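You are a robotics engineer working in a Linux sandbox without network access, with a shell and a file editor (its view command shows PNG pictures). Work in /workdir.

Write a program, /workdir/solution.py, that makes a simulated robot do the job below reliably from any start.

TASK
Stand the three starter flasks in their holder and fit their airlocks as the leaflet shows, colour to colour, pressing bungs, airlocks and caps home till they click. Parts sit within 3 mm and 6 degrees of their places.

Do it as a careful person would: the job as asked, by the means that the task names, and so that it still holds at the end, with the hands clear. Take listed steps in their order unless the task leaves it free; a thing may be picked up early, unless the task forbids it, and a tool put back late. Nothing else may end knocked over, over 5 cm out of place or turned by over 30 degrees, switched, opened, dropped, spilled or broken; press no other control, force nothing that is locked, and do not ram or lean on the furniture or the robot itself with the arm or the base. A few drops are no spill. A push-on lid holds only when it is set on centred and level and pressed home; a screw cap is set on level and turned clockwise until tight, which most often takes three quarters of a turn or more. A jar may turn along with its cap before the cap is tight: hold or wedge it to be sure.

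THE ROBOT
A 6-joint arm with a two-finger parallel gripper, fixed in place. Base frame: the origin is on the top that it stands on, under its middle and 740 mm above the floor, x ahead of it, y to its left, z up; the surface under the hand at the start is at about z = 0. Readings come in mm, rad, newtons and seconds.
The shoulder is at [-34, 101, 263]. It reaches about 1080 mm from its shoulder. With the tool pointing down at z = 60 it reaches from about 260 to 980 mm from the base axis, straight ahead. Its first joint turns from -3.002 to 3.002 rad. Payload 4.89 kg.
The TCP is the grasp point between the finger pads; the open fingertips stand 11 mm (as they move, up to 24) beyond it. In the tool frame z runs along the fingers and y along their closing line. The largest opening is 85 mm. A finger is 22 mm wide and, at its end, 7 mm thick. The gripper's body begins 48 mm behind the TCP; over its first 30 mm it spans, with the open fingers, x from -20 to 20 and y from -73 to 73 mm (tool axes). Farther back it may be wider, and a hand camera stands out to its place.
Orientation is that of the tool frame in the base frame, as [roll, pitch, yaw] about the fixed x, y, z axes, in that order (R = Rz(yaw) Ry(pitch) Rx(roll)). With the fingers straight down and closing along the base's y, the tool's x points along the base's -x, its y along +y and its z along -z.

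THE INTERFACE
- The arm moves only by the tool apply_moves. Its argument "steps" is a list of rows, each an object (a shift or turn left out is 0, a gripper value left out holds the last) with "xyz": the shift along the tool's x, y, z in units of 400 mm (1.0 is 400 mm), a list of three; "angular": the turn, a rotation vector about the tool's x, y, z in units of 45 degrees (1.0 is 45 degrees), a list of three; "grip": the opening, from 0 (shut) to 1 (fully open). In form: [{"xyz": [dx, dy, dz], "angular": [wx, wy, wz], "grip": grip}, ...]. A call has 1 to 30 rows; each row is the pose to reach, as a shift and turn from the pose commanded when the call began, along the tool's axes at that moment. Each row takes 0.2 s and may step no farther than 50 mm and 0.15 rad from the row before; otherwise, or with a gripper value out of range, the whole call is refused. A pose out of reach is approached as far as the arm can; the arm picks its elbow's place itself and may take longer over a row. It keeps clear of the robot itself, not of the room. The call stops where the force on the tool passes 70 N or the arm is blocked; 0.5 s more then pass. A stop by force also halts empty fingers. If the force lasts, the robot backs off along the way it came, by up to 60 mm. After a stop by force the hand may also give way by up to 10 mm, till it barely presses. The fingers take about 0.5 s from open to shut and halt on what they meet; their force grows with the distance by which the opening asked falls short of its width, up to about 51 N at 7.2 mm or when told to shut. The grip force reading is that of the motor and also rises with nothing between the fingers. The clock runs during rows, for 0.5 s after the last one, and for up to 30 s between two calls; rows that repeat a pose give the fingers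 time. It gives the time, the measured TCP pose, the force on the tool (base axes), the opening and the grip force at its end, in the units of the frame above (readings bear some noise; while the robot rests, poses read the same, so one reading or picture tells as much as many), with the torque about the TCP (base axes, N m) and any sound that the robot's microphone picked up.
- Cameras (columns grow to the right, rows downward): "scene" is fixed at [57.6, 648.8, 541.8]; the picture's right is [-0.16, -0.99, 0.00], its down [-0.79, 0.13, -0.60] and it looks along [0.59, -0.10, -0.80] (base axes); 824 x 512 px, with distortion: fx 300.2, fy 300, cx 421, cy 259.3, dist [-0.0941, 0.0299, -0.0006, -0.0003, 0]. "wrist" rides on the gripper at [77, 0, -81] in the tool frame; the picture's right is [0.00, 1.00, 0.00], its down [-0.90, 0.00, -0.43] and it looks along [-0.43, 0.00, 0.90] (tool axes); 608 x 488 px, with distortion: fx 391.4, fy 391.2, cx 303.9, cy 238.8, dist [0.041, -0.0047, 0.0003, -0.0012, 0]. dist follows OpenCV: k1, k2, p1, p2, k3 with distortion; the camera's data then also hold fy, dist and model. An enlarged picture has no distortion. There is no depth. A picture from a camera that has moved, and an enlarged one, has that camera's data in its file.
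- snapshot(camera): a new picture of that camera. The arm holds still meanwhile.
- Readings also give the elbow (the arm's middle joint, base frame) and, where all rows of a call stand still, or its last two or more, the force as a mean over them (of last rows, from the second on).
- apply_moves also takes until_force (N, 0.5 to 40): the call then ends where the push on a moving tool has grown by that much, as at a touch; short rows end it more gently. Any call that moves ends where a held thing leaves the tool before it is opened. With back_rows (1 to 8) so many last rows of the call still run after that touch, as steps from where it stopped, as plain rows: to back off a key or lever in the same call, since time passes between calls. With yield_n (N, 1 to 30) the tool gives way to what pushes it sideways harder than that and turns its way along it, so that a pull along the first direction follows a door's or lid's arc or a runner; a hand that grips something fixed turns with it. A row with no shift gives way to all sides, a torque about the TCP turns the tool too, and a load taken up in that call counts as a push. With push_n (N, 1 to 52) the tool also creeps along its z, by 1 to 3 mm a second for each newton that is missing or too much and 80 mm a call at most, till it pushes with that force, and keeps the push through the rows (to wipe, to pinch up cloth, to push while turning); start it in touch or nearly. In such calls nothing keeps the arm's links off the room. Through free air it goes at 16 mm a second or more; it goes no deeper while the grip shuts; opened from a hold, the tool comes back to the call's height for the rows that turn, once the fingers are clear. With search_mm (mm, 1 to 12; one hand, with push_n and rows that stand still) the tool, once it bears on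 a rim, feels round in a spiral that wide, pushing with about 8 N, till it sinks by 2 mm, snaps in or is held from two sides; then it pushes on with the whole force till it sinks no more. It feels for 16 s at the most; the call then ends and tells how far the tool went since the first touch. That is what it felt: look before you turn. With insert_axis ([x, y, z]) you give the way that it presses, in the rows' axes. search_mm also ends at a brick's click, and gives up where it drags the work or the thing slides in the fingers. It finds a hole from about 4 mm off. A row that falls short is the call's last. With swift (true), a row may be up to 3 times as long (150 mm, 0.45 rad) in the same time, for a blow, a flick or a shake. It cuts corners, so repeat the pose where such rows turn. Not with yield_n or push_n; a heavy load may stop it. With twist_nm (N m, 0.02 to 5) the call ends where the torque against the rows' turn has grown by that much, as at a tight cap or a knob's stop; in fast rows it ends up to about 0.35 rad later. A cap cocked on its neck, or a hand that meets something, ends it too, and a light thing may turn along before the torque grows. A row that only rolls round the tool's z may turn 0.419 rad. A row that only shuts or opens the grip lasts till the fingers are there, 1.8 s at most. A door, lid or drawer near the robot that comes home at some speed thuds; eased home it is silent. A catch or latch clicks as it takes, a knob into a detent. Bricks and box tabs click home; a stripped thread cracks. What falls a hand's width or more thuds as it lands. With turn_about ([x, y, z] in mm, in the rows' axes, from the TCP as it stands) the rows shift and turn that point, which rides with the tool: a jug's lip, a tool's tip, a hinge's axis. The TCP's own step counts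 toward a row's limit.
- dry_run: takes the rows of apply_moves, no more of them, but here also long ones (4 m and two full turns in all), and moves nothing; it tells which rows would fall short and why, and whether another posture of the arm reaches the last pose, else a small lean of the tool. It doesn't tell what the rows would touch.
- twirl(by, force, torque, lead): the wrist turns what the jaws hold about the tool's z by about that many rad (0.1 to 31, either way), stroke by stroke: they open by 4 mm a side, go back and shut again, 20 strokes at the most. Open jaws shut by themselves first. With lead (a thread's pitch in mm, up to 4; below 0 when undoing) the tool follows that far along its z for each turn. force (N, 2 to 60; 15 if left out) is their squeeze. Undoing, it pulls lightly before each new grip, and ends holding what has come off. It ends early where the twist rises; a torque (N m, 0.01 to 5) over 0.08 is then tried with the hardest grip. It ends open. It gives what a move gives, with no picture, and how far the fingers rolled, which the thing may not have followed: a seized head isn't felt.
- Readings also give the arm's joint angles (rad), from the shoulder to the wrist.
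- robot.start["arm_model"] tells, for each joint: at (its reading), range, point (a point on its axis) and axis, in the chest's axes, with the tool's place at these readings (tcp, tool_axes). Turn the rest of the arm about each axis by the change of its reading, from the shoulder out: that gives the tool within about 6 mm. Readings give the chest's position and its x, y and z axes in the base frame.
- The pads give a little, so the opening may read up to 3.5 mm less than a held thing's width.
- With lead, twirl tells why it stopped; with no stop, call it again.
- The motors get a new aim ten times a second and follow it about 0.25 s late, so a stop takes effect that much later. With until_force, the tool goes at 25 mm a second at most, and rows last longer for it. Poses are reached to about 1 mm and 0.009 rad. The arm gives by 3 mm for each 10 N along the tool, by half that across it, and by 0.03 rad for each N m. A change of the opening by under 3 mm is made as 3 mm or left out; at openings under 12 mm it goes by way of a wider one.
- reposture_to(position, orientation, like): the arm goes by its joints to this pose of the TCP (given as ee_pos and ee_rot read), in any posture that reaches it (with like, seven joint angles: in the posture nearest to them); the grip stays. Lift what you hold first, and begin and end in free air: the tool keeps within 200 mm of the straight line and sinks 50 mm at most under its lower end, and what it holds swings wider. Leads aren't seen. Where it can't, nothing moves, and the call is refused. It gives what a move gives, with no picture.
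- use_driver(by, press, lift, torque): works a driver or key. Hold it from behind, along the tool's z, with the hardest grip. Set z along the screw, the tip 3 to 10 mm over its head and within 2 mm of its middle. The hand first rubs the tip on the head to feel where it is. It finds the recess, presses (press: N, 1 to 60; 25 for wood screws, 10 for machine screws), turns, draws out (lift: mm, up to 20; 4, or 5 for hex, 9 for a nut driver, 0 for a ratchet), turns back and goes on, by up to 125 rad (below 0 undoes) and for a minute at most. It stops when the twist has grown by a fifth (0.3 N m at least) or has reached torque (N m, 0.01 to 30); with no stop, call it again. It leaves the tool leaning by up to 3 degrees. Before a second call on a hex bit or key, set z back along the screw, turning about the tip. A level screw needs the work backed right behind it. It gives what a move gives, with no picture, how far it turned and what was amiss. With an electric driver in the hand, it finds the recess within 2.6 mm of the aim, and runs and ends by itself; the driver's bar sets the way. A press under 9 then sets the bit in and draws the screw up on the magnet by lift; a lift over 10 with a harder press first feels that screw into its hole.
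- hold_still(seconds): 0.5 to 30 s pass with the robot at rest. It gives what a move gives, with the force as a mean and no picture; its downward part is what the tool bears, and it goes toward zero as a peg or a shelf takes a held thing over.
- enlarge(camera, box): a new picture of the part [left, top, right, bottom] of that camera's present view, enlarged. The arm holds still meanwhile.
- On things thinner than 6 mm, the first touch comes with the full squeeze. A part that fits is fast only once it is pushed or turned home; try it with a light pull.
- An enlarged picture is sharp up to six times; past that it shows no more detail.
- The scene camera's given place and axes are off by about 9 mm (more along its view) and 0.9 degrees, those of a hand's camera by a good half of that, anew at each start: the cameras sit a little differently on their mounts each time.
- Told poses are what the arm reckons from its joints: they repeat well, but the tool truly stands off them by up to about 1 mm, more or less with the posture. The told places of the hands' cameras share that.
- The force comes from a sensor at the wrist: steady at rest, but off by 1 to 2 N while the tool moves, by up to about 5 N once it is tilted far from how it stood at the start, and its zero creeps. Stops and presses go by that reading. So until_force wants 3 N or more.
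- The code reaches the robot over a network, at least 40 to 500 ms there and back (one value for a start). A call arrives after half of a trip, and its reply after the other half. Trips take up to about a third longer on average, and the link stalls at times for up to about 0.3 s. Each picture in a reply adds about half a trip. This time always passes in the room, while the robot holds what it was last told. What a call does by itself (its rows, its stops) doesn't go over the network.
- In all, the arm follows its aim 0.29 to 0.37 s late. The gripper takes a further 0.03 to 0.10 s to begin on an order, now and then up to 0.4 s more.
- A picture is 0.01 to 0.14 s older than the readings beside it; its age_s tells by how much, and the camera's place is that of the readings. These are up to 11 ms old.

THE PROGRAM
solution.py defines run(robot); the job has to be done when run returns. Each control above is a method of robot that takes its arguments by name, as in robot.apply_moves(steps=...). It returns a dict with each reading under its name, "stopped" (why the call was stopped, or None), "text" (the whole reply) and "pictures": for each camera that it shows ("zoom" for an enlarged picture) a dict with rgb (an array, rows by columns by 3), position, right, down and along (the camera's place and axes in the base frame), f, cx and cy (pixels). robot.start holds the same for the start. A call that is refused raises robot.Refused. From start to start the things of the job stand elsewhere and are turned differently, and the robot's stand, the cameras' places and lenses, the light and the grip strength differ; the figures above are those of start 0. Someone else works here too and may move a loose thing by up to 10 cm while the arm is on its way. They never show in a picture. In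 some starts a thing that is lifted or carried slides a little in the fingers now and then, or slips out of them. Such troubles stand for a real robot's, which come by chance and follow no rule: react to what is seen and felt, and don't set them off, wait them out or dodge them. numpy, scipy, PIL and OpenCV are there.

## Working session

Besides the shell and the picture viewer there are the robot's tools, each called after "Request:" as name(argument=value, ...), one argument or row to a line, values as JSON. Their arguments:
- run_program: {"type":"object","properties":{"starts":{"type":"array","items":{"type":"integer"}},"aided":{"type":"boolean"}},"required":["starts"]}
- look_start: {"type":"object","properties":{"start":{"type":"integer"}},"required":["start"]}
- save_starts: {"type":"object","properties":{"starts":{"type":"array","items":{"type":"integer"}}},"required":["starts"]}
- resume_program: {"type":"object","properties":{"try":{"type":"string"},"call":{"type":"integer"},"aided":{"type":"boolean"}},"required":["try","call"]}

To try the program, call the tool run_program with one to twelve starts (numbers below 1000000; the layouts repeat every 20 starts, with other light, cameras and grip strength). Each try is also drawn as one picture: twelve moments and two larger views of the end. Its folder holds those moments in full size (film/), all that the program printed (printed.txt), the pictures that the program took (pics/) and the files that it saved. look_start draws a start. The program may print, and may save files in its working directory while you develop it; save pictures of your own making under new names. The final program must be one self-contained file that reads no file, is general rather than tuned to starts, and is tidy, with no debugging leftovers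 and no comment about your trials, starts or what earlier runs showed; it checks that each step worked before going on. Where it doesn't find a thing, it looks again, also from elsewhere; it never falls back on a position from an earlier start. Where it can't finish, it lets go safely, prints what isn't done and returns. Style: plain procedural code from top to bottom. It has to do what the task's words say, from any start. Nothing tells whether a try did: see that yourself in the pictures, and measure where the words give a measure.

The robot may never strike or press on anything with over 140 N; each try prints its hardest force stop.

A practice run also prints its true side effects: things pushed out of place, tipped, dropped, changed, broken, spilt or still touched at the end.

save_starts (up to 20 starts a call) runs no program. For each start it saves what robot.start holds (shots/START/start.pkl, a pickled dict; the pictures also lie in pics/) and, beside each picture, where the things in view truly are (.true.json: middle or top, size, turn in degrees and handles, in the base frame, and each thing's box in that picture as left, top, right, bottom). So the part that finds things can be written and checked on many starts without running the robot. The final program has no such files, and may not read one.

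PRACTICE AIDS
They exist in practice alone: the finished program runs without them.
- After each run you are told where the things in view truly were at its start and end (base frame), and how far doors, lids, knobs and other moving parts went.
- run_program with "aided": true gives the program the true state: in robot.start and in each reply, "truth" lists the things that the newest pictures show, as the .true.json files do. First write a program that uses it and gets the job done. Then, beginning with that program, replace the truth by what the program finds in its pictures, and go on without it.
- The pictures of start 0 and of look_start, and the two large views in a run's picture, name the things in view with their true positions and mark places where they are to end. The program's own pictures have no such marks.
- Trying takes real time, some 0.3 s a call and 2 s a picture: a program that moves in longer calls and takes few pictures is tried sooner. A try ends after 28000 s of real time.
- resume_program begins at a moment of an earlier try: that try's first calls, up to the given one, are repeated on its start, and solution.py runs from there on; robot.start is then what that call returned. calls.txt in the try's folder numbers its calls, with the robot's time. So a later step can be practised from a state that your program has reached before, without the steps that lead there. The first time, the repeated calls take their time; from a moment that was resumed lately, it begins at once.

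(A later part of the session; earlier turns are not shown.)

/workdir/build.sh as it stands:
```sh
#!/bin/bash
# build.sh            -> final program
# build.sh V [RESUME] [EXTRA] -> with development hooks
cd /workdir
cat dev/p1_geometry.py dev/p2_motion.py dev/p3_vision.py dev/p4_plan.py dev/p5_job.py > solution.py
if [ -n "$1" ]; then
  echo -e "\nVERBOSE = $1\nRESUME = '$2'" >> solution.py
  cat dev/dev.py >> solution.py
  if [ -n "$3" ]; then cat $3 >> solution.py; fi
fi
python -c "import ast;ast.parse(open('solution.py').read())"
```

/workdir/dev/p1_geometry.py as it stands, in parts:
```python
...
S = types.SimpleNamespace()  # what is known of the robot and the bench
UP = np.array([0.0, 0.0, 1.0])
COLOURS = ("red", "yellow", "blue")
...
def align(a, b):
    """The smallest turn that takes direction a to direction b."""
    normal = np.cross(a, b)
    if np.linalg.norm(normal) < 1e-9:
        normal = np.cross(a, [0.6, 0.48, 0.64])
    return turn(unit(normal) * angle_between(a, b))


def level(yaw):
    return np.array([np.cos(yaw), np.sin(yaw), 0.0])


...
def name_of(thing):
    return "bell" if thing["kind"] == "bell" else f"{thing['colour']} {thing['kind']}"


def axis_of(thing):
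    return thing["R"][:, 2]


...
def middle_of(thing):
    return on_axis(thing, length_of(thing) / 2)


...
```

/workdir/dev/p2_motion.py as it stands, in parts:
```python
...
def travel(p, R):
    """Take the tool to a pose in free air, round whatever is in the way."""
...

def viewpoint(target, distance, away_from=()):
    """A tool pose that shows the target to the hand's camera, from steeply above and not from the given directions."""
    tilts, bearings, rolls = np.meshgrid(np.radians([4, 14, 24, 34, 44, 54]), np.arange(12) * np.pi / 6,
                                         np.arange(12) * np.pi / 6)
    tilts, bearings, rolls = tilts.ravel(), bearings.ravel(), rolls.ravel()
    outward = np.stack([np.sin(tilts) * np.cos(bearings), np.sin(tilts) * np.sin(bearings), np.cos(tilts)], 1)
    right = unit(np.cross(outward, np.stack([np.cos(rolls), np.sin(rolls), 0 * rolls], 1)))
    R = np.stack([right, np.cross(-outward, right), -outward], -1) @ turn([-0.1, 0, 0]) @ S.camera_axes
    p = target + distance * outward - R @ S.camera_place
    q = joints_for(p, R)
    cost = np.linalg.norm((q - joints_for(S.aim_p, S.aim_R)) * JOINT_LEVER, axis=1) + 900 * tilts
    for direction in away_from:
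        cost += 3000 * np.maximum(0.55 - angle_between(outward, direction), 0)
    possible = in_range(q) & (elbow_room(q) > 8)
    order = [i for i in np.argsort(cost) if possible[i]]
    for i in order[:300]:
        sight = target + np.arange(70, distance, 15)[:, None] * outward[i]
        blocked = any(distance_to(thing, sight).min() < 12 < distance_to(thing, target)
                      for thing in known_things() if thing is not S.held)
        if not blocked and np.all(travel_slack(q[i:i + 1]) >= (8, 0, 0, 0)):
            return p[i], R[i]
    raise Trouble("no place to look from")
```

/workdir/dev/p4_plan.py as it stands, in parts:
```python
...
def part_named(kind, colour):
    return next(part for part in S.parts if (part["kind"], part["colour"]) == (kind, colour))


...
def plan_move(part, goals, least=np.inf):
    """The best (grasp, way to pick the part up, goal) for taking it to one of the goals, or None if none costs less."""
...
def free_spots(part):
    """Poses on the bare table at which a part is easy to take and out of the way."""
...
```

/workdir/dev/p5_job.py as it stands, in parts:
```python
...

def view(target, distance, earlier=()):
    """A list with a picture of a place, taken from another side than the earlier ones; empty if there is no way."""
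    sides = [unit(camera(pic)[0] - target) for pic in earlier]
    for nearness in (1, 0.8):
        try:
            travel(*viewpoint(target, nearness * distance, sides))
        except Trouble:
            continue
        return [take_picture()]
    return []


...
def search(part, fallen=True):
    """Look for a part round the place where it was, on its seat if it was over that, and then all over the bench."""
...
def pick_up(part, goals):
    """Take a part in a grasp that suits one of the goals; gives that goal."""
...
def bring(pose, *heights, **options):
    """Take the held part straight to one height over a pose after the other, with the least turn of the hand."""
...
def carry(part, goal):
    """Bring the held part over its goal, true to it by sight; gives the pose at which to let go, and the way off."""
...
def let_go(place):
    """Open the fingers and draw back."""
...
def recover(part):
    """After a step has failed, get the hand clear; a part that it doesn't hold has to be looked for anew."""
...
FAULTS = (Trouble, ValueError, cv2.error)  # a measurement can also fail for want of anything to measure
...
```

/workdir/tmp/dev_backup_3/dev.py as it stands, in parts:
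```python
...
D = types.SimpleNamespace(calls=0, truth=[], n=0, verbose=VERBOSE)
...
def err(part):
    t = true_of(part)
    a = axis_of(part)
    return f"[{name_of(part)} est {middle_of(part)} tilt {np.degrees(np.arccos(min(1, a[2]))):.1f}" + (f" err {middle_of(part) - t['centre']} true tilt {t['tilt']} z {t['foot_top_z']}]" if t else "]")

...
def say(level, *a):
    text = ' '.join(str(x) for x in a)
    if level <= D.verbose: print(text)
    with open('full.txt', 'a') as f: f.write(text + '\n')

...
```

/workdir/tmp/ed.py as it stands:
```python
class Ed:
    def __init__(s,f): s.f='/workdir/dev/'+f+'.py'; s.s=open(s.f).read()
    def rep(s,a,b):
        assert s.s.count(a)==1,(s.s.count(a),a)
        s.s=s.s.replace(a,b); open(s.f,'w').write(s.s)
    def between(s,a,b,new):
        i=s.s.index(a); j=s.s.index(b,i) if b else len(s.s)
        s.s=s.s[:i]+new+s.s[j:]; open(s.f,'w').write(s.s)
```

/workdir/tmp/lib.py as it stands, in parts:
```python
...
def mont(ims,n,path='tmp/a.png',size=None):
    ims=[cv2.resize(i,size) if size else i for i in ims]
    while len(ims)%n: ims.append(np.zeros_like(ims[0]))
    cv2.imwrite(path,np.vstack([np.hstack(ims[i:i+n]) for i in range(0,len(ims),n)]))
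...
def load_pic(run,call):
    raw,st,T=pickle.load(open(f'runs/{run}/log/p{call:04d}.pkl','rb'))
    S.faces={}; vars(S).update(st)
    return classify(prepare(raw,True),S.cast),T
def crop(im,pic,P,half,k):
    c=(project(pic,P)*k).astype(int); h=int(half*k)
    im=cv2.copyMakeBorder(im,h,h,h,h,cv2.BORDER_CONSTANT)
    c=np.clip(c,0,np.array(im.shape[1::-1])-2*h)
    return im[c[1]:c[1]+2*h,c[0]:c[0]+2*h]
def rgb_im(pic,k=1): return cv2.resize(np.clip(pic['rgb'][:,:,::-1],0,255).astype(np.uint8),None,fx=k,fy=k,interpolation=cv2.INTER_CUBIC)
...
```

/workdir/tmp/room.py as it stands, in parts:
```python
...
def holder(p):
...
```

View /workdir/runs/062_start95/film.png

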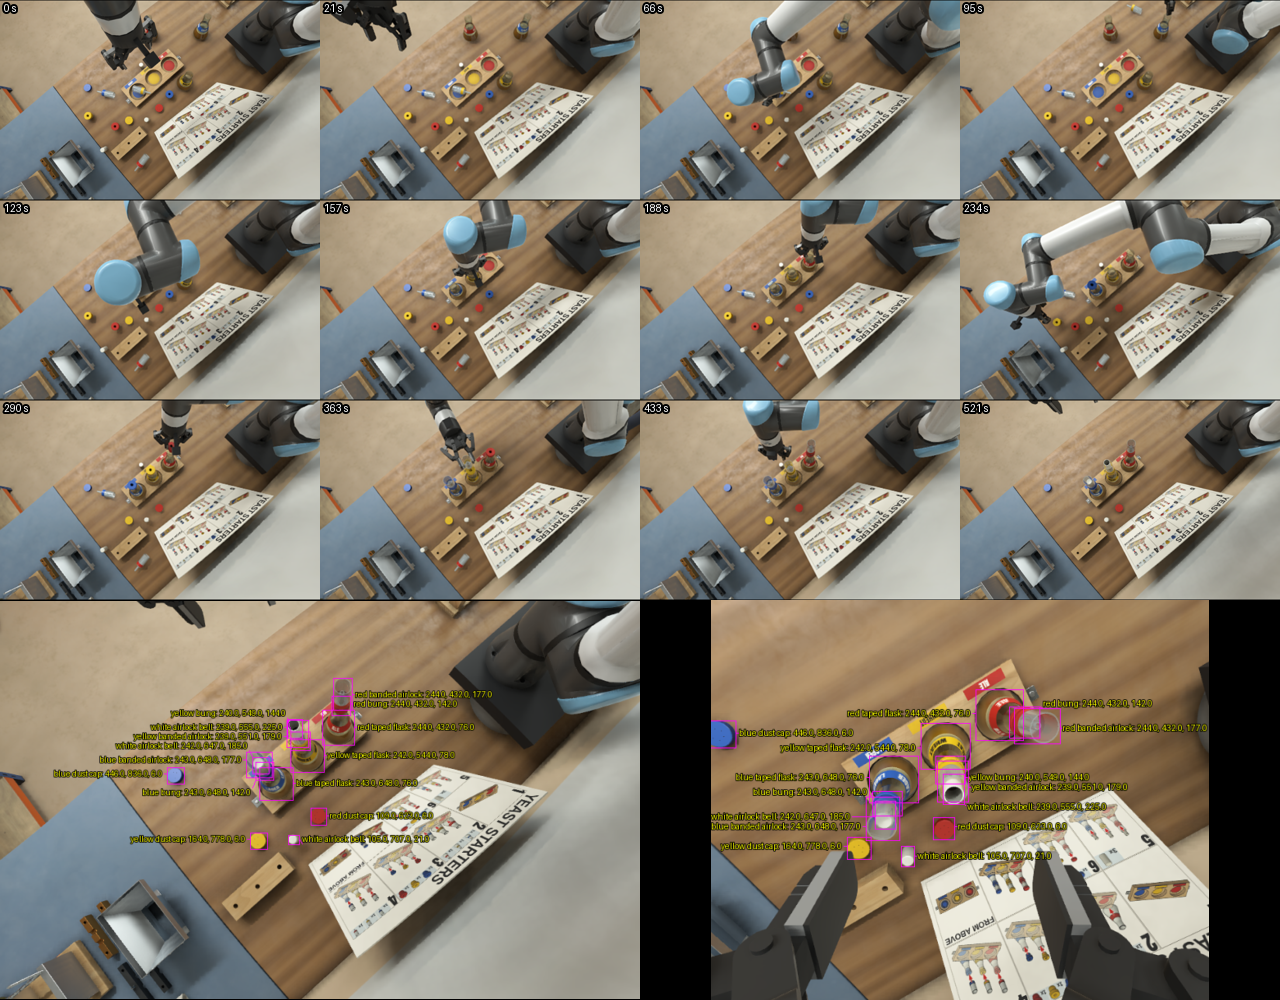

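```bash
cd /workdir; cat > tmp/t61.py <<'E'
exec(open('/workdir/tmp/lib.py').read())
ims=[]
for run,call in [('062_start95',c) for c in (254,256,258,260,266,284)]:
    pic,T=load_pic(run,call)
    b=[t for t in T if 'bell' in t['name'] and t['tilt']>20]
    print(call,b)
    if b: ims.append(crop(rgb_im(pic,4),pic,np.array(b[0]['centre']),45,4))
mont(ims,3)
E
python tmp/t61.py; grep -v '^    ' runs/062_start92/full.txt | grep -A14 "fit cap yellow" | cut -c1-220 | head -60; grep -v '^    ' runs/062_start84/full.txt | grep -A12 "blue airlock" | cut -c1-220 | head -70
```

```text
254 [{'name': 'white airlock bell', 'centre': [382.0, 760.0, 10.0], 'size': [22.0, 21.0, 42.0], 'yaw': -84.0, 'tilt': 90, 'foot_top_z': [0.0, 21.0]}]
256 [{'name': 'white airlock bell', 'centre': [382.0, 760.0, 10.0], 'size': [22.0, 21.0, 42.0], 'yaw': -84.0, 'tilt': 90, 'foot_top_z': [0.0, 21.0]}]
258 [{'name': 'white airlock bell', 'centre': [382.0, 760.0, 10.0], 'size': [22.0, 21.0, 42.0], 'yaw': -84.0, 'tilt': 90, 'foot_top_z': [0.0, 21.0]}]
260 [{'name': 'white airlock bell', 'centre': [382.0, 760.0, 10.0], 'size': [22.0, 21.0, 42.0], 'yaw': -84.0, 'tilt': 90, 'foot_top_z': [0.0, 21.0]}]
266 [{'name': 'white airlock bell', 'centre': [238.0, 551.0, 260.0], 'size': [22.0, 21.0, 42.0], 'yaw': 82.0, 'tilt': 175, 'foot_top_z': [238.0, 283.0]}]
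284 [{'name': 'white airlock bell', 'centre': [239.0, 555.0, 225.0], 'size': [22.0, 21.0, 42.0], 'yaw': 82.0, 'tilt': 176, 'foot_top_z': [203.0, 247.0]}]
  plan blue airlock: lean 90 lowest 58 cost 25+116 open 39.0 away [ 1.  41.4 56.5]
== fit blue airlock blue call 182 t 319.8 cpu 43
  plan blue airlock: lean 90 lowest 58 cost 25+116 open 39.0 away [ 1.  41.4 56.5]
  look 184: moved 0 [blue airlock est [ 449.  -366.6   17. ] tilt 90.0 err [1.  0.4 0. ] true tilt 90 z [0.0, 34.0]]
  RECOVER blue airlock 186 [ 471.6 -354.4   33.6] 38.8
  SEARCH blue airlock 187
  plan blue airlock: lean 90 lowest 58 cost 25+115 open 39.0 away [ 0.9 41.3 56.5]
== fit blue airlock blue call 191 t 337.3 cpu 45
  plan blue airlock: lean 90 lowest 58 cost 25+115 open 39.0 away [ 0.9 41.3 56.5]
  look 193: moved 0 [blue airlock est [ 449.  -366.6   17. ] tilt 90.0 err [1.  0.4 0. ] true tilt 90 z [0.0, 34.0]]
  RECOVER blue airlock 195 [ 471.1 -354.6   33.7] 38.8
  SEARCH blue airlock 196
  plan blue airlock: lean 90 lowest 58 cost 25+114 open 39.0 away [ 0.9 41.2 56.6]
== fit blue airlock blue call 200 t 354.5 cpu 47
  plan blue airlock: lean 90 lowest 58 cost 25+114 open 39.0 away [ 0.9 41.2 56.6]
  look 202: moved 0 [blue airlock est [ 449.  -366.9   17. ] tilt 90.0 err [1.  0.1 0. ] true tilt 90 z [0.0, 34.0]]
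  load 208: shift [ 0.5  0.  -0.9] turn [-0.   0.1  0. ] [blue airlock est [ 652.  -255.5  220.5] tilt 0.3 err [-1.   1.5 -0.5] true tilt 0 z [174.0, 268.0]] [blue bung est [ 652.2 -256.9  141.7] tilt 0.1 err [ 0.2  1.1 
  done clicked [blue airlock est [ 651.6 -256.5  176.9] tilt 0.1 err [-0.4  1.5 -0.1] true tilt 0 z [130.0, 224.0]]
  plan bell: lean -0 lowest 33 cost 0+17 open 39.5 away [ 0.  0. 70.]
== fit bell red call 219 t 382.9 cpu 49
  plan bell: lean -0 lowest 33 cost 0+17 open 39.5 away [ 0.  0. 70.]
  look 221: moved 0 [bell est [ 405.  -499.5   21. ] tilt 0.0 err [0.  0.5 0. ] true tilt 0 z [0.0, 42.0]]
  load 227: shift [ 1.2 -0.1 -1.9] turn [-0.   0.1  0. ] [bell est [ 866.  -254.2  263. ] tilt 0.1 err [-0.  -0.2  2. ] true tilt 0 z [240.0, 282.0]] [red airlock est [ 867.7 -256.6  177.5] tilt 0.0 err [0.7 0.4 0.5] tru
  done NO CLICK [bell est [ 867.7 -256.6  185.5] tilt 0.0 err [-1.3  0.4  0.5] true tilt 0 z [164.0, 206.0]]
  plan bell: lean 12 lowest 33 cost 15+4 open 39.5 away [ -8.9 -11.5  68.5]
== fit bell yellow call 233 t 406.1 cpu 50
  plan bell: lean 12 lowest 33 cost 15+4 open 39.5 away [ -8.9 -11.5  68.5]
  SEARCH bell 235
  look 239: moved 99 [bell est [ 572.8 -279.6   21. ] tilt 0.0 err [-0.2  0.4  0. ] true tilt 0 z [0.0, 42.0]]
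  plan bell: lean 12 lowest 33 cost 15+4 open 39.5 away [ -8.9 -11.5  68.5]
--
  load 267: shift [ 0.7 -0.1 -0.7] turn [ 0.   0.1 -0. ] [bell est [ 652.2 -255.2  260.8] tilt 0.3 err [0.2 0.8 0.8] true tilt 0 z [239.0, 281.0]] [blue airlock est [ 652.1 -257.8  177. ] tilt 0.2 err [ 0.1  0.2 -0. ] tr
  done NO CLICK [bell est [ 652.1 -257.8  185. ] tilt 0.2 err [ 0.1  1.2 -0. ] true tilt 0 z [164.0, 206.0]]
  plan red cap: lean -0 lowest 1.5 cost 0+2 open 59 away [ 0.  0. 70.]
== fit red cap red call 273 t 467.2 cpu 53
  plan red cap: lean -0 lowest 1.5 cost 0+2 open 59 away [ 0.  0. 70.]
  look 275: moved 0 [red cap est [ 479.5 -286.2    6. ] tilt 0.0 err [ 0.5 -0.2  0. ] true tilt 0 z [0.0, 12.0]]
  load 281: shift [ 0.1 -0.1 -0.6] turn [-0.1 -0.1  0. ] [red cap est [ 867.7 -255.   268.7] tilt 0.5 err [0.7 0.  0.7] true tilt 1 z [262.0, 274.0]] [red airlock est [ 867.5 -256.8  177.6] tilt 0.1 err [0.5 0.2 0.6] tru
  done clicked [red cap est [ 867.  -255.6  221.7] tilt 0.1 err [-0.   0.4  0.7] true tilt 0 z [215.0, 227.0]]
  plan yellow cap: lean -0 lowest 1.5 cost 0+2 open 59 away [ 0. -0. 70.]
== fit yellow cap yellow call 287 t 487.7 cpu 54
  plan yellow cap: lean -0 lowest 1.5 cost 0+2 open 59 away [ 0. -0. 70.]
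  look 289: moved 0 [yellow cap est [634.9 -87.8   6. ] tilt 0.0 err [-0.1  0.2  0. ] true tilt 0 z [0.0, 12.0]]
  load 295: shift [ 0.6 -0.1 -0.7] turn [ 0.  -0.1 -0. ] [yellow cap est [ 744.8 -266.4  271.4] tilt 4.3 err [-0.2  0.6  0.4] true tilt 5 z [263.0, 279.0]] [yellow airlock est [ 749.8 -262.5  179.4] tilt 4.3 err [-0.2  0
--
  load 313: shift [-0.8 -0.1  0.1] turn [-0. -0. -0.] [blue cap est [ 652.2 -256.   266.9] tilt 0.6 err [ 0.2  1.  -0.1] true tilt 1 z [261.0, 274.0]] [blue airlock est [ 651.7 -257.5  177.1] tilt 0.0 err [-0.3  0.5  0.1
  done clicked [blue cap est [ 651.8 -257.4  221.1] tilt 0.2 err [-0.2  0.6  0.1] true tilt 0 z [215.0, 227.0]]
END red tilt 0 [6.0, 146.0] centre in holder [ 0.6 -0.9 76. ] est [ 1.7 -1.  76.6]
END yellow tilt 4 [4.0, 152.0] centre in holder [ 3.6  2.1 78. ] est [ 3.9  1.6 78.8]
END blue tilt 0 [6.0, 146.0] centre in holder [-0.4  1.1 76. ] est [ 0.4  0.8 76.1]
cpu 56
```

View /workdir/tmp/a.png

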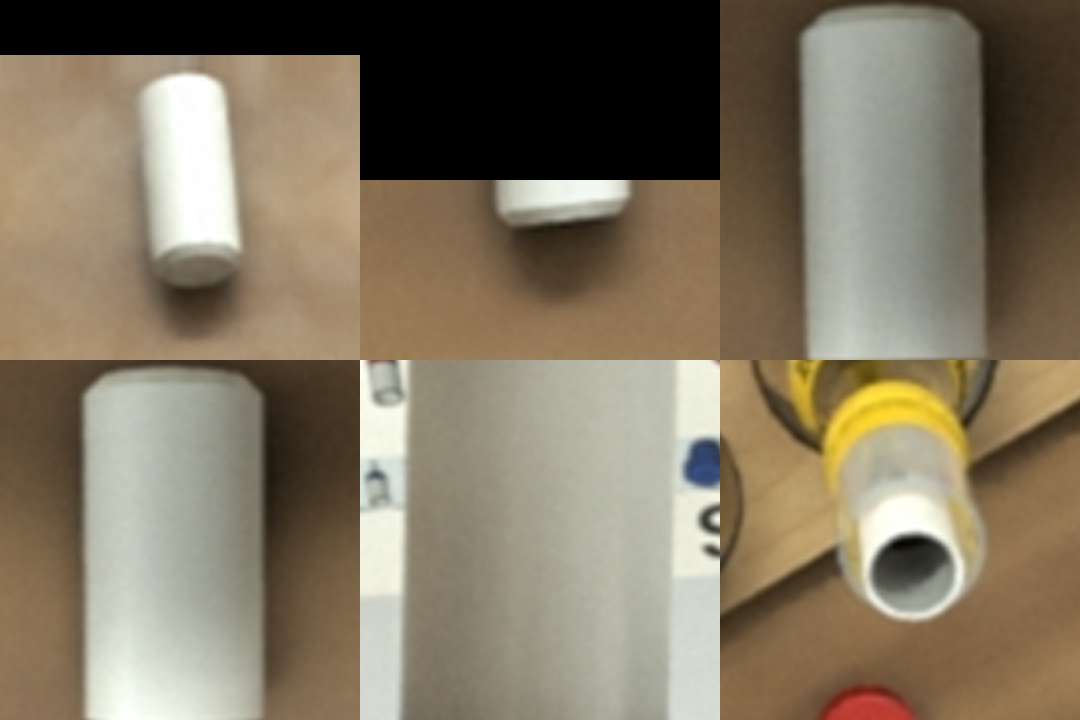

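```bash
cd /workdir; cp -r dev tmp/dev_backup_4; python - <<'E'
exec(open('tmp/ed.py').read())
e=Ed('p2_motion')
e.rep('''def viewpoint(target, distance, away_from=()):
    """A tool pose that shows the target to the hand's camera, from steeply above and not from the given directions."""''','''def viewpoint(target, distance, away_from=(), along=None):
    """A tool pose that shows the target to the hand's camera: not from the given directions, and from steeply above
    or else as nearly along a line as can be."""''')
e.rep('''    for direction in away_from:
''','''    if along is not None:
        cost += 3000 * np.arccos(np.minimum(abs(outward @ along), 1))
    for direction in away_from:
''')
e=Ed('p5_job')
e.rep('def view(target, distance, earlier=()):','def view(target, distance, earlier=(), along=None):')
e.rep('travel(*viewpoint(target, nearness * distance, sides))','travel(*viewpoint(target, nearness * distance, sides, along))')
E
cat > tmp/x_drop.py <<'E'

def work():
    rng = np.random.default_rng(int(abs(S.holder['o'][0] * 1000)) % 9973)
    for kind, colour in [('cap', c) for c in COLOURS] + [('bell', c) for c in COLOURS] + [('bung', c) for c in COLOURS[:2]]:
        part = part_named(kind, colour)
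        if part['state'] != 'loose': continue
        try:
            spot = free_spots(part)[0]
            tilts = {'cap': (150, 140, 130, 120), 'bell': (70, 50), 'bung': (90, 70)}[kind]
            if kind != 'cap' and colour == 'red': tilts = (150, 135, 120) + tilts
            for tilt in np.radians(tilts):
                goals = []
                for yaw in np.arange(6) * np.pi / 3 + rng.uniform(0, 1):
                    a = np.cos(tilt) * UP + np.sin(tilt) * level(yaw)
                    goals.append(dict(part, o=spot['o'] + (60 + 30 * (tilt > 2)) * UP, R=align(UP, a), state='loose', drawback=0))
                if plan_move(part, goals) is not None: break
            else:
                say(0, 'no plan', name_of(part)); continue
            goal = pick_up(part, goals)
            pose, place = carry(part, goal)
            if kind == 'cap': bring(pose, 0)
            let_go(place)
            say(1, 'DROPPED', kind, colour, D.calls, round(np.degrees(tilt)))
            search(part)
            say(1, 'FOUND', D.calls, err(part), 'axis', axis_of(part))
            pics = []
            for d in (200, 200):
                pics += view(middle_of(part), d, pics, axis_of(part))
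                say(1, 'ENDVIEW', kind, colour, D.calls)
        except FAULTS as t:
            say(1, 'trouble', name_of(part), t)
            recover(part)
            if S.held is not None: return
def finish(): pass
E
./build.sh 0 "" tmp/x_drop.py
```

```text
(no output)
```

Request:
run_program(
  starts=[100,101,105,107,108,111,114,116,118,119],
  aided=true,
)

```text
start 100: the program ran to its end; ended at 311 s after 133 calls; force stops 0; side effects: none; picture: runs/063_start100/film.png
truly, at the start (base frame, mm): red taped flask middle [358.0, 443.0, 70.0], turned -66.0 degrees; white airlock bell middle [355.0, 734.0, 21.0], turned -94.0 degrees; yellow taped flask middle [48.0, 234.0, 70.0], turned -85.0 degrees; white airlock bell middle [190.0, 725.0, 21.0], turned 113.0 degrees; blue taped flask middle [355.0, 239.0, 70.0], turned -109.0 degrees; white airlock bell middle [253.0, 834.0, 21.0], turned 175.0 degrees; red bung middle [307.0, 884.0, 16.0], turned -151.0 degrees; red banded airlock middle [29.0, 585.0, 17.0], turned -156.0 degrees; red dust cap middle [117.0, 710.0, 6.0], turned 88.0 degrees; yellow bung middle [126.0, 875.0, 16.0], turned -176.0 degrees; yellow banded airlock middle [68.0, 433.0, 17.0], turned -171.0 degrees; yellow dust cap middle [182.0, 780.0, 6.0], turned -75.0 degrees; blue bung middle [91.0, 615.0, 16.0], turned -131.0 degrees; blue banded airlock middle [197.0, 611.0, 25.0], turned -57.0 degrees; blue dust cap middle [193.0, 851.0, 6.0], turned 75.0 degrees
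truly, at the end (base frame, mm): red taped flask middle [358.0, 443.0, 70.0], turned -66.0 degrees; white airlock bell middle [500.0, 112.0, 11.0], turned 145.0 degrees; yellow taped flask middle [48.0, 234.0, 70.0], turned -85.0 degrees; white airlock bell middle [526.0, 90.0, 11.0], turned 69.0 degrees; blue taped flask middle [355.0, 239.0, 70.0], turned -109.0 degrees; white airlock bell middle [403.0, 386.0, 11.0], turned -152.0 degrees; red bung middle [238.0, 852.0, 16.0], turned -146.0 degrees; red banded airlock middle [29.0, 585.0, 17.0], turned -156.0 degrees; red dust cap middle [483.0, 147.0, 6.0], turned -11.0 degrees; yellow bung middle [341.0, 149.0, 17.0], turned -172.0 degrees; yellow banded airlock middle [68.0, 433.0, 17.0], turned -171.0 degrees; yellow dust cap middle [443.0, 550.0, 6.0], turned 35.0 degrees; blue bung middle [91.0, 615.0, 16.0], turned -131.0 degrees; blue banded airlock middle [197.0, 611.0, 25.0], turned -57.0 degrees; blue dust cap middle [383.0, 582.0, 6.0], turned -156.0 degrees; wing nut middle [448.0, -150.0, 37.0], turned 90.0 degrees
Not done: red flask, yellow flask, blue flask, red bung, yellow bung, blue bung, red airlock, yellow airlock, blue airlock, red bell, yellow bell, blue bell, red cap, yellow cap, blue cap

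start 101: the program ran to its end; ended at 297 s after 124 calls; force stops 0; side effects: none; picture: runs/063_start101/film.png
truly, at the start (base frame, mm): red taped flask middle [1093.0, -148.0, 70.0], turned -129.0 degrees; white airlock bell middle [798.0, -151.0, 21.0], turned -102.0 degrees; yellow taped flask middle [945.0, -374.0, 70.0], turned -95.0 degrees; white airlock bell middle [573.0, -144.0, 21.0], turned -166.0 degrees; blue taped flask middle [771.0, -21.0, 70.0], turned 78.0 degrees; white airlock bell middle [709.0, -391.0, 21.0], turned 94.0 degrees; red bung middle [398.0, -164.0, 16.0], turned -30.0 degrees; red banded airlock middle [497.0, -213.0, 17.0], turned 162.0 degrees; red dust cap middle [397.0, -265.0, 6.0], turned 17.0 degrees; yellow bung middle [648.0, -366.0, 16.0], turned -7.0 degrees; yellow banded airlock middle [805.0, -349.0, 22.0], turned -48.0 degrees; yellow dust cap middle [654.0, -120.0, 6.0], turned 107.0 degrees; blue bung middle [547.0, -526.0, 16.0], turned -122.0 degrees; blue banded airlock middle [521.0, -318.0, 17.0], turned 95.0 degrees; blue dust cap middle [407.0, -347.0, 6.0], turned 23.0 degrees; grain hopper middle [215.0, -322.0, 50.0], turned -90.0 degrees
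truly, at the end (base frame, mm): red taped flask middle [1093.0, -148.0, 70.0], turned -129.0 degrees; white airlock bell middle [500.0, -268.0, 11.0], turned -51.0 degrees; yellow taped flask middle [945.0, -374.0, 70.0], turned -95.0 degrees; white airlock bell middle [614.0, -149.0, 10.0], turned -107.0 degrees; blue taped flask middle [771.0, -21.0, 70.0], turned 78.0 degrees; white airlock bell middle [553.0, 18.0, 11.0], turned 64.0 degrees; red bung middle [257.0, -245.0, 17.0], turned 153.0 degrees; red banded airlock middle [491.0, -212.0, 17.0], turned 145.0 degrees; red dust cap middle [474.0, 36.0, 6.0], turned -113.0 degrees; yellow bung middle [465.0, -117.0, 17.0], turned 97.0 degrees; yellow banded airlock middle [805.0, -349.0, 22.0], turned -48.0 degrees; yellow dust cap middle [655.0, -120.0, 6.0], turned 108.0 degrees; blue bung middle [547.0, -526.0, 16.0], turned -122.0 degrees; blue banded airlock middle [521.0, -318.0, 17.0], turned 95.0 degrees; blue dust cap middle [688.0, 53.0, 6.0], turned -151.0 degrees; airlock stand middle [455.0, -422.0, 18.0], turned -180.0 degrees
Not done: red flask, yellow flask, blue flask, red bung, yellow bung, blue bung, red airlock, yellow airlock, blue airlock, red bell, yellow bell, blue bell, red cap, yellow cap, blue cap

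start 105: the program ran to its end; ended at 298 s after 154 calls; force stops 0; side effects: st bung yellow on the floor; picture: runs/063_start105/film.png
truly, at the start (base frame, mm): red taped flask middle [295.0, 402.0, 70.0], turned -56.0 degrees; white airlock bell middle [-9.0, 566.0, 21.0], turned -46.0 degrees; yellow taped flask middle [117.0, 262.0, 70.0], turned -157.0 degrees; white airlock bell middle [63.0, 748.0, 21.0], turned 70.0 degrees; blue taped flask middle [-9.0, 421.0, 70.0], turned 117.0 degrees; white airlock bell middle [300.0, 834.0, 21.0], turned -63.0 degrees; red bung middle [27.0, 681.0, 16.0], turned -51.0 degrees; red banded airlock middle [-196.0, 830.0, 17.0], turned 83.0 degrees; red dust cap middle [80.0, 860.0, 6.0], turned 173.0 degrees; yellow bung middle [184.0, 769.0, 16.0], turned 158.0 degrees; yellow banded airlock middle [-88.0, 781.0, 17.0], turned -169.0 degrees; yellow dust cap middle [-50.0, 683.0, 6.0], turned 126.0 degrees; blue bung middle [221.0, 917.0, 16.0], turned 133.0 degrees; blue banded airlock middle [121.0, 881.0, 17.0], turned -139.0 degrees; blue dust cap middle [274.0, 711.0, 6.0], turned 80.0 degrees
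truly, at the end (base frame, mm): red taped flask middle [295.0, 402.0, 70.0], turned -56.0 degrees; white airlock bell middle [-63.0, 611.0, 11.0], turned 90.0 degrees; yellow taped flask middle [117.0, 262.0, 70.0], turned -157.0 degrees; white airlock bell middle [245.0, 614.0, 11.0], turned -74.0 degrees; blue taped flask middle [-9.0, 421.0, 70.0], turned 117.0 degrees; white airlock bell middle [369.0, 165.0, 11.0], turned 16.0 degrees; red bung middle [348.0, 142.0, 17.0], turned -94.0 degrees; red banded airlock middle [-196.0, 830.0, 17.0], turned 83.0 degrees; red dust cap middle [390.0, 541.0, 6.0], turned -85.0 degrees; yellow banded airlock middle [-88.0, 781.0, 17.0], turned -169.0 degrees; yellow dust cap middle [458.0, 227.0, 6.0], turned -43.0 degrees; blue banded airlock middle [157.0, 866.0, 17.0], turned -39.0 degrees; blue dust cap middle [458.0, 277.0, 6.0], turned -28.0 degrees; airlock stand middle [-23.0, 845.0, 18.0], turned 90.0 degrees; airlock leaflet middle [-197.0, 521.0, 133.0], turned 90.0 degrees
Not done: red flask, yellow flask, blue flask, red bung, yellow bung, blue bung, red airlock, yellow airlock, blue airlock, red bell, yellow bell, blue bell, red cap, yellow cap, blue cap

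start 107: the program ran to its end; ended at 322 s after 151 calls; force stops 0; side effects: st bung yellow on the floor; picture: runs/063_start107/film.png
truly, at the start (base frame, mm): red taped flask middle [281.0, 426.0, 70.0], turned 117.0 degrees; white airlock bell middle [317.0, 689.0, 21.0], turned -64.0 degrees; yellow taped flask middle [107.0, 292.0, 70.0], turned 91.0 degrees; white airlock bell middle [211.0, 817.0, 21.0], turned -80.0 degrees; blue taped flask middle [-5.0, 458.0, 70.0], turned 36.0 degrees; white airlock bell middle [-199.0, 721.0, 21.0], turned 72.0 degrees; red bung middle [230.0, 573.0, 17.0], turned -34.0 degrees; red banded airlock middle [292.0, 773.0, 17.0], turned 173.0 degrees; red dust cap middle [-3.0, 696.0, 6.0], turned 165.0 degrees; yellow bung middle [25.0, 980.0, 16.0], turned -142.0 degrees; yellow banded airlock middle [-118.0, 904.0, 17.0], turned 152.0 degrees; yellow dust cap middle [109.0, 761.0, 6.0], turned -109.0 degrees; blue bung middle [95.0, 886.0, 16.0], turned 71.0 degrees; blue banded airlock middle [18.0, 599.0, 17.0], turned -93.0 degrees; blue dust cap middle [116.0, 964.0, 6.0], turned -55.0 degrees; airlock leaflet middle [-182.0, 436.0, 133.0], turned 90.0 degrees
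truly, at the end (base frame, mm): red taped flask middle [281.0, 426.0, 70.0], turned 117.0 degrees; white airlock bell middle [268.0, 589.0, 11.0], turned -108.0 degrees; yellow taped flask middle [107.0, 292.0, 70.0], turned 91.0 degrees; white airlock bell middle [268.0, 627.0, 11.0], turned -86.0 degrees; blue taped flask middle [-6.0, 458.0, 70.0], turned 36.0 degrees; white airlock bell middle [349.0, 302.0, 21.0], turned -33.0 degrees; red bung middle [313.0, 537.0, 16.0], turned 149.0 degrees; red banded airlock middle [292.0, 773.0, 17.0], turned 173.0 degrees; red dust cap middle [426.0, 520.0, 6.0], turned 10.0 degrees; yellow banded airlock middle [-118.0, 904.0, 17.0], turned 152.0 degrees; yellow dust cap middle [404.0, 318.0, 6.0], turned 112.0 degrees; blue bung middle [95.0, 886.0, 16.0], turned 71.0 degrees; blue banded airlock middle [18.0, 599.0, 17.0], turned -93.0 degrees; airlock leaflet middle [-182.0, 436.0, 133.0], turned 90.0 degrees
  LEANT 24 ['the forearm leant on something, up to 5 N']
Not done: red flask, yellow flask, blue flask, red bung, yellow bung, blue bung, red airlock, yellow airlock, blue airlock, red bell, yellow bell, blue bell, red cap, yellow cap, blue cap

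start 108: the program ran to its end; ended at 316 s after 166 calls; force stops 0; side effects: st bell yellow on the floor; picture: runs/063_start108/film.png
truly, at the start (base frame, mm): red taped flask middle [379.0, 250.0, 70.0], turned 128.0 degrees; white airlock bell middle [457.0, 625.0, 21.0], turned -138.0 degrees; yellow taped flask middle [366.0, 503.0, 70.0], turned -70.0 degrees; white airlock bell middle [252.0, 796.0, 21.0], turned -71.0 degrees; blue taped flask middle [161.0, 291.0, 70.0], turned 110.0 degrees; white airlock bell middle [155.0, 526.0, 21.0], turned -86.0 degrees; red bung middle [138.0, 661.0, 16.0], turned 129.0 degrees; red banded airlock middle [-11.0, 883.0, 17.0], turned 166.0 degrees; red dust cap middle [60.0, 650.0, 6.0], turned 88.0 degrees; yellow bung middle [467.0, 899.0, 16.0], turned 46.0 degrees; yellow banded airlock middle [160.0, 779.0, 17.0], turned 161.0 degrees; yellow dust cap middle [411.0, 824.0, 6.0], turned -69.0 degrees; blue bung middle [82.0, 495.0, 16.0], turned -35.0 degrees; blue banded airlock middle [420.0, 728.0, 17.0], turned -93.0 degrees; blue dust cap middle [374.0, 642.0, 6.0], turned 82.0 degrees
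truly, at the end (base frame, mm): red taped flask middle [379.0, 250.0, 70.0], turned 128.0 degrees; white airlock bell middle [537.0, 57.0, 10.0], turned -143.0 degrees; yellow taped flask middle [366.0, 503.0, 70.0], turned -70.0 degrees; white airlock bell middle [708.0, 153.0, -730.0], turned -112.0 degrees; blue taped flask middle [161.0, 291.0, 70.0], turned 110.0 degrees; white airlock bell middle [379.0, 441.0, 10.0], turned -115.0 degrees; red bung middle [580.0, 116.0, 17.0], turned 84.0 degrees; red banded airlock middle [-11.0, 883.0, 17.0], turned 166.0 degrees; red dust cap middle [524.0, 299.0, 6.0], turned 165.0 degrees; yellow bung middle [498.0, 262.0, 17.0], turned -101.0 degrees; yellow banded airlock middle [160.0, 779.0, 17.0], turned 161.0 degrees; yellow dust cap middle [572.0, 209.0, 6.0], turned -12.0 degrees; blue bung middle [82.0, 495.0, 16.0], turned -35.0 degrees; blue banded airlock middle [420.0, 728.0, 17.0], turned -93.0 degrees; blue dust cap middle [572.0, 397.0, 6.0], turned -69.0 degrees; wing nut middle [497.0, -100.0, 37.0], turned 90.0 degrees
Not done: red flask, yellow flask, blue flask, red bung, yellow bung, blue bung, red airlock, yellow airlock, blue airlock, red bell, yellow bell, blue bell, red cap, yellow cap, blue cap

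start 111: the program ran to its end; ended at 388 s after 180 calls; force stops 0; side effects: st bell red on the floor; st bung yellow on the floor; picture: runs/063_start111/film.png
truly, at the start (base frame, mm): red taped flask middle [346.0, 290.0, 70.0], turned 133.0 degrees; white airlock bell middle [424.0, 857.0, 21.0], turned -48.0 degrees; yellow taped flask middle [209.0, 281.0, 70.0], turned -107.0 degrees; white airlock bell middle [358.0, 523.0, 21.0], turned 24.0 degrees; blue taped flask middle [91.0, 414.0, 70.0], turned -64.0 degrees; white airlock bell middle [147.0, 758.0, 21.0], turned 144.0 degrees; red bung middle [275.0, 769.0, 16.0], turned 56.0 degrees; red banded airlock middle [299.0, 847.0, 17.0], turned 89.0 degrees; red dust cap middle [491.0, 767.0, 6.0], turned -154.0 degrees; yellow bung middle [128.0, 697.0, 16.0], turned -120.0 degrees; yellow banded airlock middle [242.0, 538.0, 26.0], turned -23.0 degrees; yellow dust cap middle [194.0, 846.0, 6.0], turned -81.0 degrees; blue bung middle [263.0, 942.0, 16.0], turned 147.0 degrees; blue banded airlock middle [167.0, 626.0, 24.0], turned 104.0 degrees; blue dust cap middle [407.0, 655.0, 6.0], turned -141.0 degrees
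truly, at the end (base frame, mm): red taped flask middle [346.0, 290.0, 70.0], turned 133.0 degrees; yellow taped flask middle [209.0, 281.0, 70.0], turned -107.0 degrees; white airlock bell middle [468.0, 446.0, 11.0], turned 163.0 degrees; blue taped flask middle [91.0, 414.0, 70.0], turned -64.0 degrees; white airlock bell middle [323.0, 210.0, 11.0], turned 129.0 degrees; red bung middle [382.0, 92.0, 17.0], turned 79.0 degrees; red banded airlock middle [299.0, 847.0, 17.0], turned 89.0 degrees; red dust cap middle [588.0, 450.0, 6.0], turned 103.0 degrees; yellow banded airlock middle [242.0, 538.0, 26.0], turned -23.0 degrees; yellow dust cap middle [206.0, 831.0, 6.0], turned -113.0 degrees; blue bung middle [263.0, 942.0, 16.0], turned 147.0 degrees; blue banded airlock middle [167.0, 626.0, 24.0], turned 104.0 degrees; blue dust cap middle [544.0, 404.0, 6.0], turned 71.0 degrees
solution.py:1705: RuntimeWarning: invalid value encountered in arccos
  return f"[{name_of(part)} est {middle_of(part)} tilt {np.degrees(np.arccos(min(1, a[2]))):.1f}" + (f" err {middle_of(part) - t['centre']} true tilt {t['tilt']} z {t['foot_top_z']}]" if t else "]")
Not done: red flask, yellow flask, blue flask, red bung, yellow bung, blue bung, red airlock, yellow airlock, blue airlock, red bell, yellow bell, blue bell, red cap, yellow cap, blue cap

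start 114: the program ran to its end; ended at 60 s after 27 calls; force stops 0; side effects: none; picture: runs/063_start114/film.png
truly, at the start (base frame, mm): red taped flask middle [280.0, 293.0, 70.0], turned -144.0 degrees; white airlock bell middle [39.0, 632.0, 21.0], turned -114.0 degrees; yellow taped flask middle [10.0, 472.0, 70.0], turned 58.0 degrees; white airlock bell middle [17.0, 562.0, 21.0], turned -154.0 degrees; blue taped flask middle [126.0, 236.0, 70.0], turned 70.0 degrees; white airlock bell middle [279.0, 775.0, 21.0], turned -34.0 degrees; red bung middle [75.0, 934.0, 16.0], turned -167.0 degrees; red banded airlock middle [164.0, 646.0, 25.0], turned -125.0 degrees; red dust cap middle [111.0, 787.0, 6.0], turned 4.0 degrees; yellow bung middle [191.0, 808.0, 16.0], turned -64.0 degrees; yellow banded airlock middle [324.0, 659.0, 17.0], turned 38.0 degrees; yellow dust cap middle [-148.0, 853.0, 6.0], turned 8.0 degrees; blue bung middle [163.0, 914.0, 16.0], turned -62.0 degrees; blue banded airlock middle [32.0, 766.0, 17.0], turned -172.0 degrees; blue dust cap middle [375.0, 812.0, 6.0], turned -44.0 degrees; airlock leaflet middle [-179.0, 493.0, 133.0], turned 95.0 degrees
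truly, at the end (base frame, mm): red taped flask middle [280.0, 293.0, 70.0], turned -144.0 degrees; white airlock bell middle [39.0, 632.0, 21.0], turned -114.0 degrees; yellow taped flask middle [10.0, 472.0, 70.0], turned 58.0 degrees; white airlock bell middle [17.0, 562.0, 21.0], turned -154.0 degrees; blue taped flask middle [126.0, 236.0, 70.0], turned 70.0 degrees; white airlock bell middle [279.0, 775.0, 21.0], turned -34.0 degrees; red banded airlock middle [164.0, 646.0, 25.0], turned -125.0 degrees; red dust cap middle [111.0, 787.0, 6.0], turned 4.0 degrees; yellow bung middle [191.0, 808.0, 16.0], turned -64.0 degrees; yellow banded airlock middle [324.0, 659.0, 17.0], turned 38.0 degrees; yellow dust cap middle [-148.0, 853.0, 6.0], turned 8.0 degrees; blue bung middle [163.0, 914.0, 16.0], turned -62.0 degrees; blue banded airlock middle [32.0, 766.0, 17.0], turned -172.0 degrees; blue dust cap middle [375.0, 812.0, 6.0], turned -44.0 degrees; airlock leaflet middle [-179.0, 493.0, 133.0], turned 95.0 degrees; grain hopper middle [78.0, 1085.0, 50.0], turned 180.0 degrees
Not done: red flask, yellow flask, blue flask, red bung, yellow bung, blue bung, red airlock, yellow airlock, blue airlock, red bell, yellow bell, blue bell, red cap, yellow cap, blue cap

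start 116: the program ran to its end; ended at 297 s after 136 calls; force stops 0; side effects: none; picture: runs/063_start116/film.png
truly, at the start (base frame, mm): red taped flask middle [372.0, 252.0, 70.0], turned -106.0 degrees; white airlock bell middle [108.0, 917.0, 21.0], turned 95.0 degrees; yellow taped flask middle [47.0, 553.0, 70.0], turned 83.0 degrees; white airlock bell middle [14.0, 691.0, 21.0], turned -10.0 degrees; blue taped flask middle [50.0, 396.0, 70.0], turned -71.0 degrees; white airlock bell middle [261.0, 860.0, 21.0], turned -73.0 degrees; red bung middle [70.0, 651.0, 16.0], turned 25.0 degrees; red banded airlock middle [113.0, 837.0, 17.0], turned -87.0 degrees; red dust cap middle [309.0, 620.0, 6.0], turned 147.0 degrees; yellow bung middle [130.0, 778.0, 16.0], turned -10.0 degrees; yellow banded airlock middle [69.0, 717.0, 17.0], turned 92.0 degrees; yellow dust cap middle [296.0, 743.0, 6.0], turned -147.0 degrees; blue bung middle [409.0, 943.0, 16.0], turned -180.0 degrees; blue banded airlock middle [235.0, 807.0, 17.0], turned 125.0 degrees; blue dust cap middle [102.0, 873.0, 6.0], turned -86.0 degrees; wing nut middle [447.0, -100.0, 37.0], turned 90.0 degrees
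truly, at the end (base frame, mm): 
solution.py:1705: RuntimeWarning: invalid value encountered in arccos
  return f"[{name_of(part)} est {middle_of(part)} tilt {np.degrees(np.arccos(min(1, a[2]))):.1f}" + (f" err {middle_of(part) - t['centre']} true tilt {t['tilt']} z {t['foot_top_z']}]" if t else "]")
Not done: red flask, yellow flask, blue flask, red bung, yellow bung, blue bung, red airlock, yellow airlock, blue airlock, red bell, yellow bell, blue bell, red cap, yellow cap, blue cap

start 118: the program ran to its end; ended at 302 s after 137 calls; force stops 0; side effects: none; picture: runs/063_start118/film.png
truly, at the start (base frame, mm): red taped flask middle [298.0, 501.0, 70.0], turned -26.0 degrees; white airlock bell middle [148.0, 751.0, 21.0], turned -94.0 degrees; yellow taped flask middle [-9.0, 361.0, 70.0], turned 6.0 degrees; white airlock bell middle [184.0, 855.0, 21.0], turned -180.0 degrees; blue taped flask middle [134.0, 172.0, 70.0], turned 64.0 degrees; white airlock bell middle [-24.0, 537.0, 21.0], turned -44.0 degrees; red bung middle [46.0, 877.0, 16.0], turned -12.0 degrees; red banded airlock middle [-164.0, 730.0, 17.0], turned 119.0 degrees; red dust cap middle [273.0, 667.0, 6.0], turned 1.0 degrees; yellow bung middle [200.0, 796.0, 16.0], turned -7.0 degrees; yellow banded airlock middle [-35.0, 832.0, 55.0], turned 95.0 degrees; yellow dust cap middle [-11.0, 606.0, 6.0], turned -39.0 degrees; blue bung middle [19.0, 474.0, 16.0], turned 95.0 degrees; blue banded airlock middle [363.0, 725.0, 17.0], turned 17.0 degrees; blue dust cap middle [276.0, 823.0, 6.0], turned -136.0 degrees
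truly, at the end (base frame, mm): red taped flask middle [298.0, 501.0, 70.0], turned -26.0 degrees; white airlock bell middle [465.0, 439.0, 18.0], turned -10.0 degrees; yellow taped flask middle [-9.0, 361.0, 70.0], turned 6.0 degrees; white airlock bell middle [388.0, 438.0, 11.0], turned 80.0 degrees; blue taped flask middle [134.0, 172.0, 70.0], turned 64.0 degrees; white airlock bell middle [-56.0, 523.0, 11.0], turned 127.0 degrees; red bung middle [239.0, 377.0, 17.0], turned -99.0 degrees; red banded airlock middle [-164.0, 730.0, 17.0], turned 119.0 degrees; red dust cap middle [436.0, 425.0, 6.0], turned -81.0 degrees; yellow bung middle [400.0, 589.0, 17.0], turned -56.0 degrees; yellow banded airlock middle [-35.0, 832.0, 55.0], turned 95.0 degrees; yellow dust cap middle [384.0, 299.0, 6.0], turned -158.0 degrees; blue bung middle [19.0, 474.0, 16.0], turned 95.0 degrees; blue banded airlock middle [365.0, 725.0, 17.0], turned 21.0 degrees; blue dust cap middle [443.0, 233.0, 6.0], turned 110.0 degrees
Not done: red flask, yellow flask, blue flask, red bung, yellow bung, blue bung, red airlock, yellow airlock, blue airlock, red bell, yellow bell, blue bell, red cap, yellow cap, blue cap

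start 119: the program ran to its end; ended at 306 s after 136 calls; force stops 0; side effects: none; picture: runs/063_start119/film.png
truly, at the start (base frame, mm): red taped flask middle [184.0, 307.0, 70.0], turned -8.0 degrees; white airlock bell middle [147.0, 768.0, 21.0], turned -46.0 degrees; yellow taped flask middle [361.0, 371.0, 70.0], turned -40.0 degrees; white airlock bell middle [16.0, 680.0, 21.0], turned -5.0 degrees; blue taped flask middle [56.0, 206.0, 70.0], turned 127.0 degrees; white airlock bell middle [243.0, 776.0, 21.0], turned 59.0 degrees; red bung middle [434.0, 830.0, 16.0], turned 86.0 degrees; red banded airlock middle [263.0, 933.0, 17.0], turned -27.0 degrees; red dust cap middle [381.0, 551.0, 6.0], turned 50.0 degrees; yellow bung middle [328.0, 829.0, 16.0], turned -52.0 degrees; yellow banded airlock middle [107.0, 470.0, 23.0], turned 167.0 degrees; yellow dust cap middle [411.0, 710.0, 6.0], turned 67.0 degrees; blue bung middle [122.0, 925.0, 16.0], turned 131.0 degrees; blue banded airlock middle [204.0, 668.0, 25.0], turned 5.0 degrees; blue dust cap middle [-154.0, 739.0, 6.0], turned -42.0 degrees; airlock leaflet middle [-129.0, 464.0, 133.0], turned 90.0 degrees
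truly, at the end (base frame, mm): red taped flask middle [184.0, 307.0, 70.0], turned -8.0 degrees; white airlock bell middle [378.0, 166.0, 11.0], turned 7.0 degrees; yellow taped flask middle [361.0, 371.0, 70.0], turned -40.0 degrees; white airlock bell middle [262.0, 255.0, 11.0], turned 120.0 degrees; blue taped flask middle [56.0, 206.0, 70.0], turned 127.0 degrees; white airlock bell middle [354.0, 586.0, 11.0], turned -71.0 degrees; red bung middle [85.0, 501.0, 17.0], turned -82.0 degrees; red banded airlock middle [263.0, 933.0, 17.0], turned -27.0 degrees; red dust cap middle [490.0, 513.0, 6.0], turned 120.0 degrees; yellow bung middle [113.0, 755.0, 17.0], turned 18.0 degrees; yellow banded airlock middle [105.0, 462.0, 23.0], turned -108.0 degrees; yellow dust cap middle [496.0, 211.0, 6.0], turned -78.0 degrees; blue bung middle [122.0, 925.0, 16.0], turned 131.0 degrees; blue banded airlock middle [204.0, 668.0, 25.0], turned 5.0 degrees; blue dust cap middle [456.0, 537.0, 6.0], turned 66.0 degrees; airlock stand middle [28.0, 845.0, 18.0], turned 90.0 degrees
Not done: red flask, yellow flask, blue flask, red bung, yellow bung, blue bung, red airlock, yellow airlock, blue airlock, red bell, yellow bell, blue bell, red cap, yellow cap, blue cap
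```

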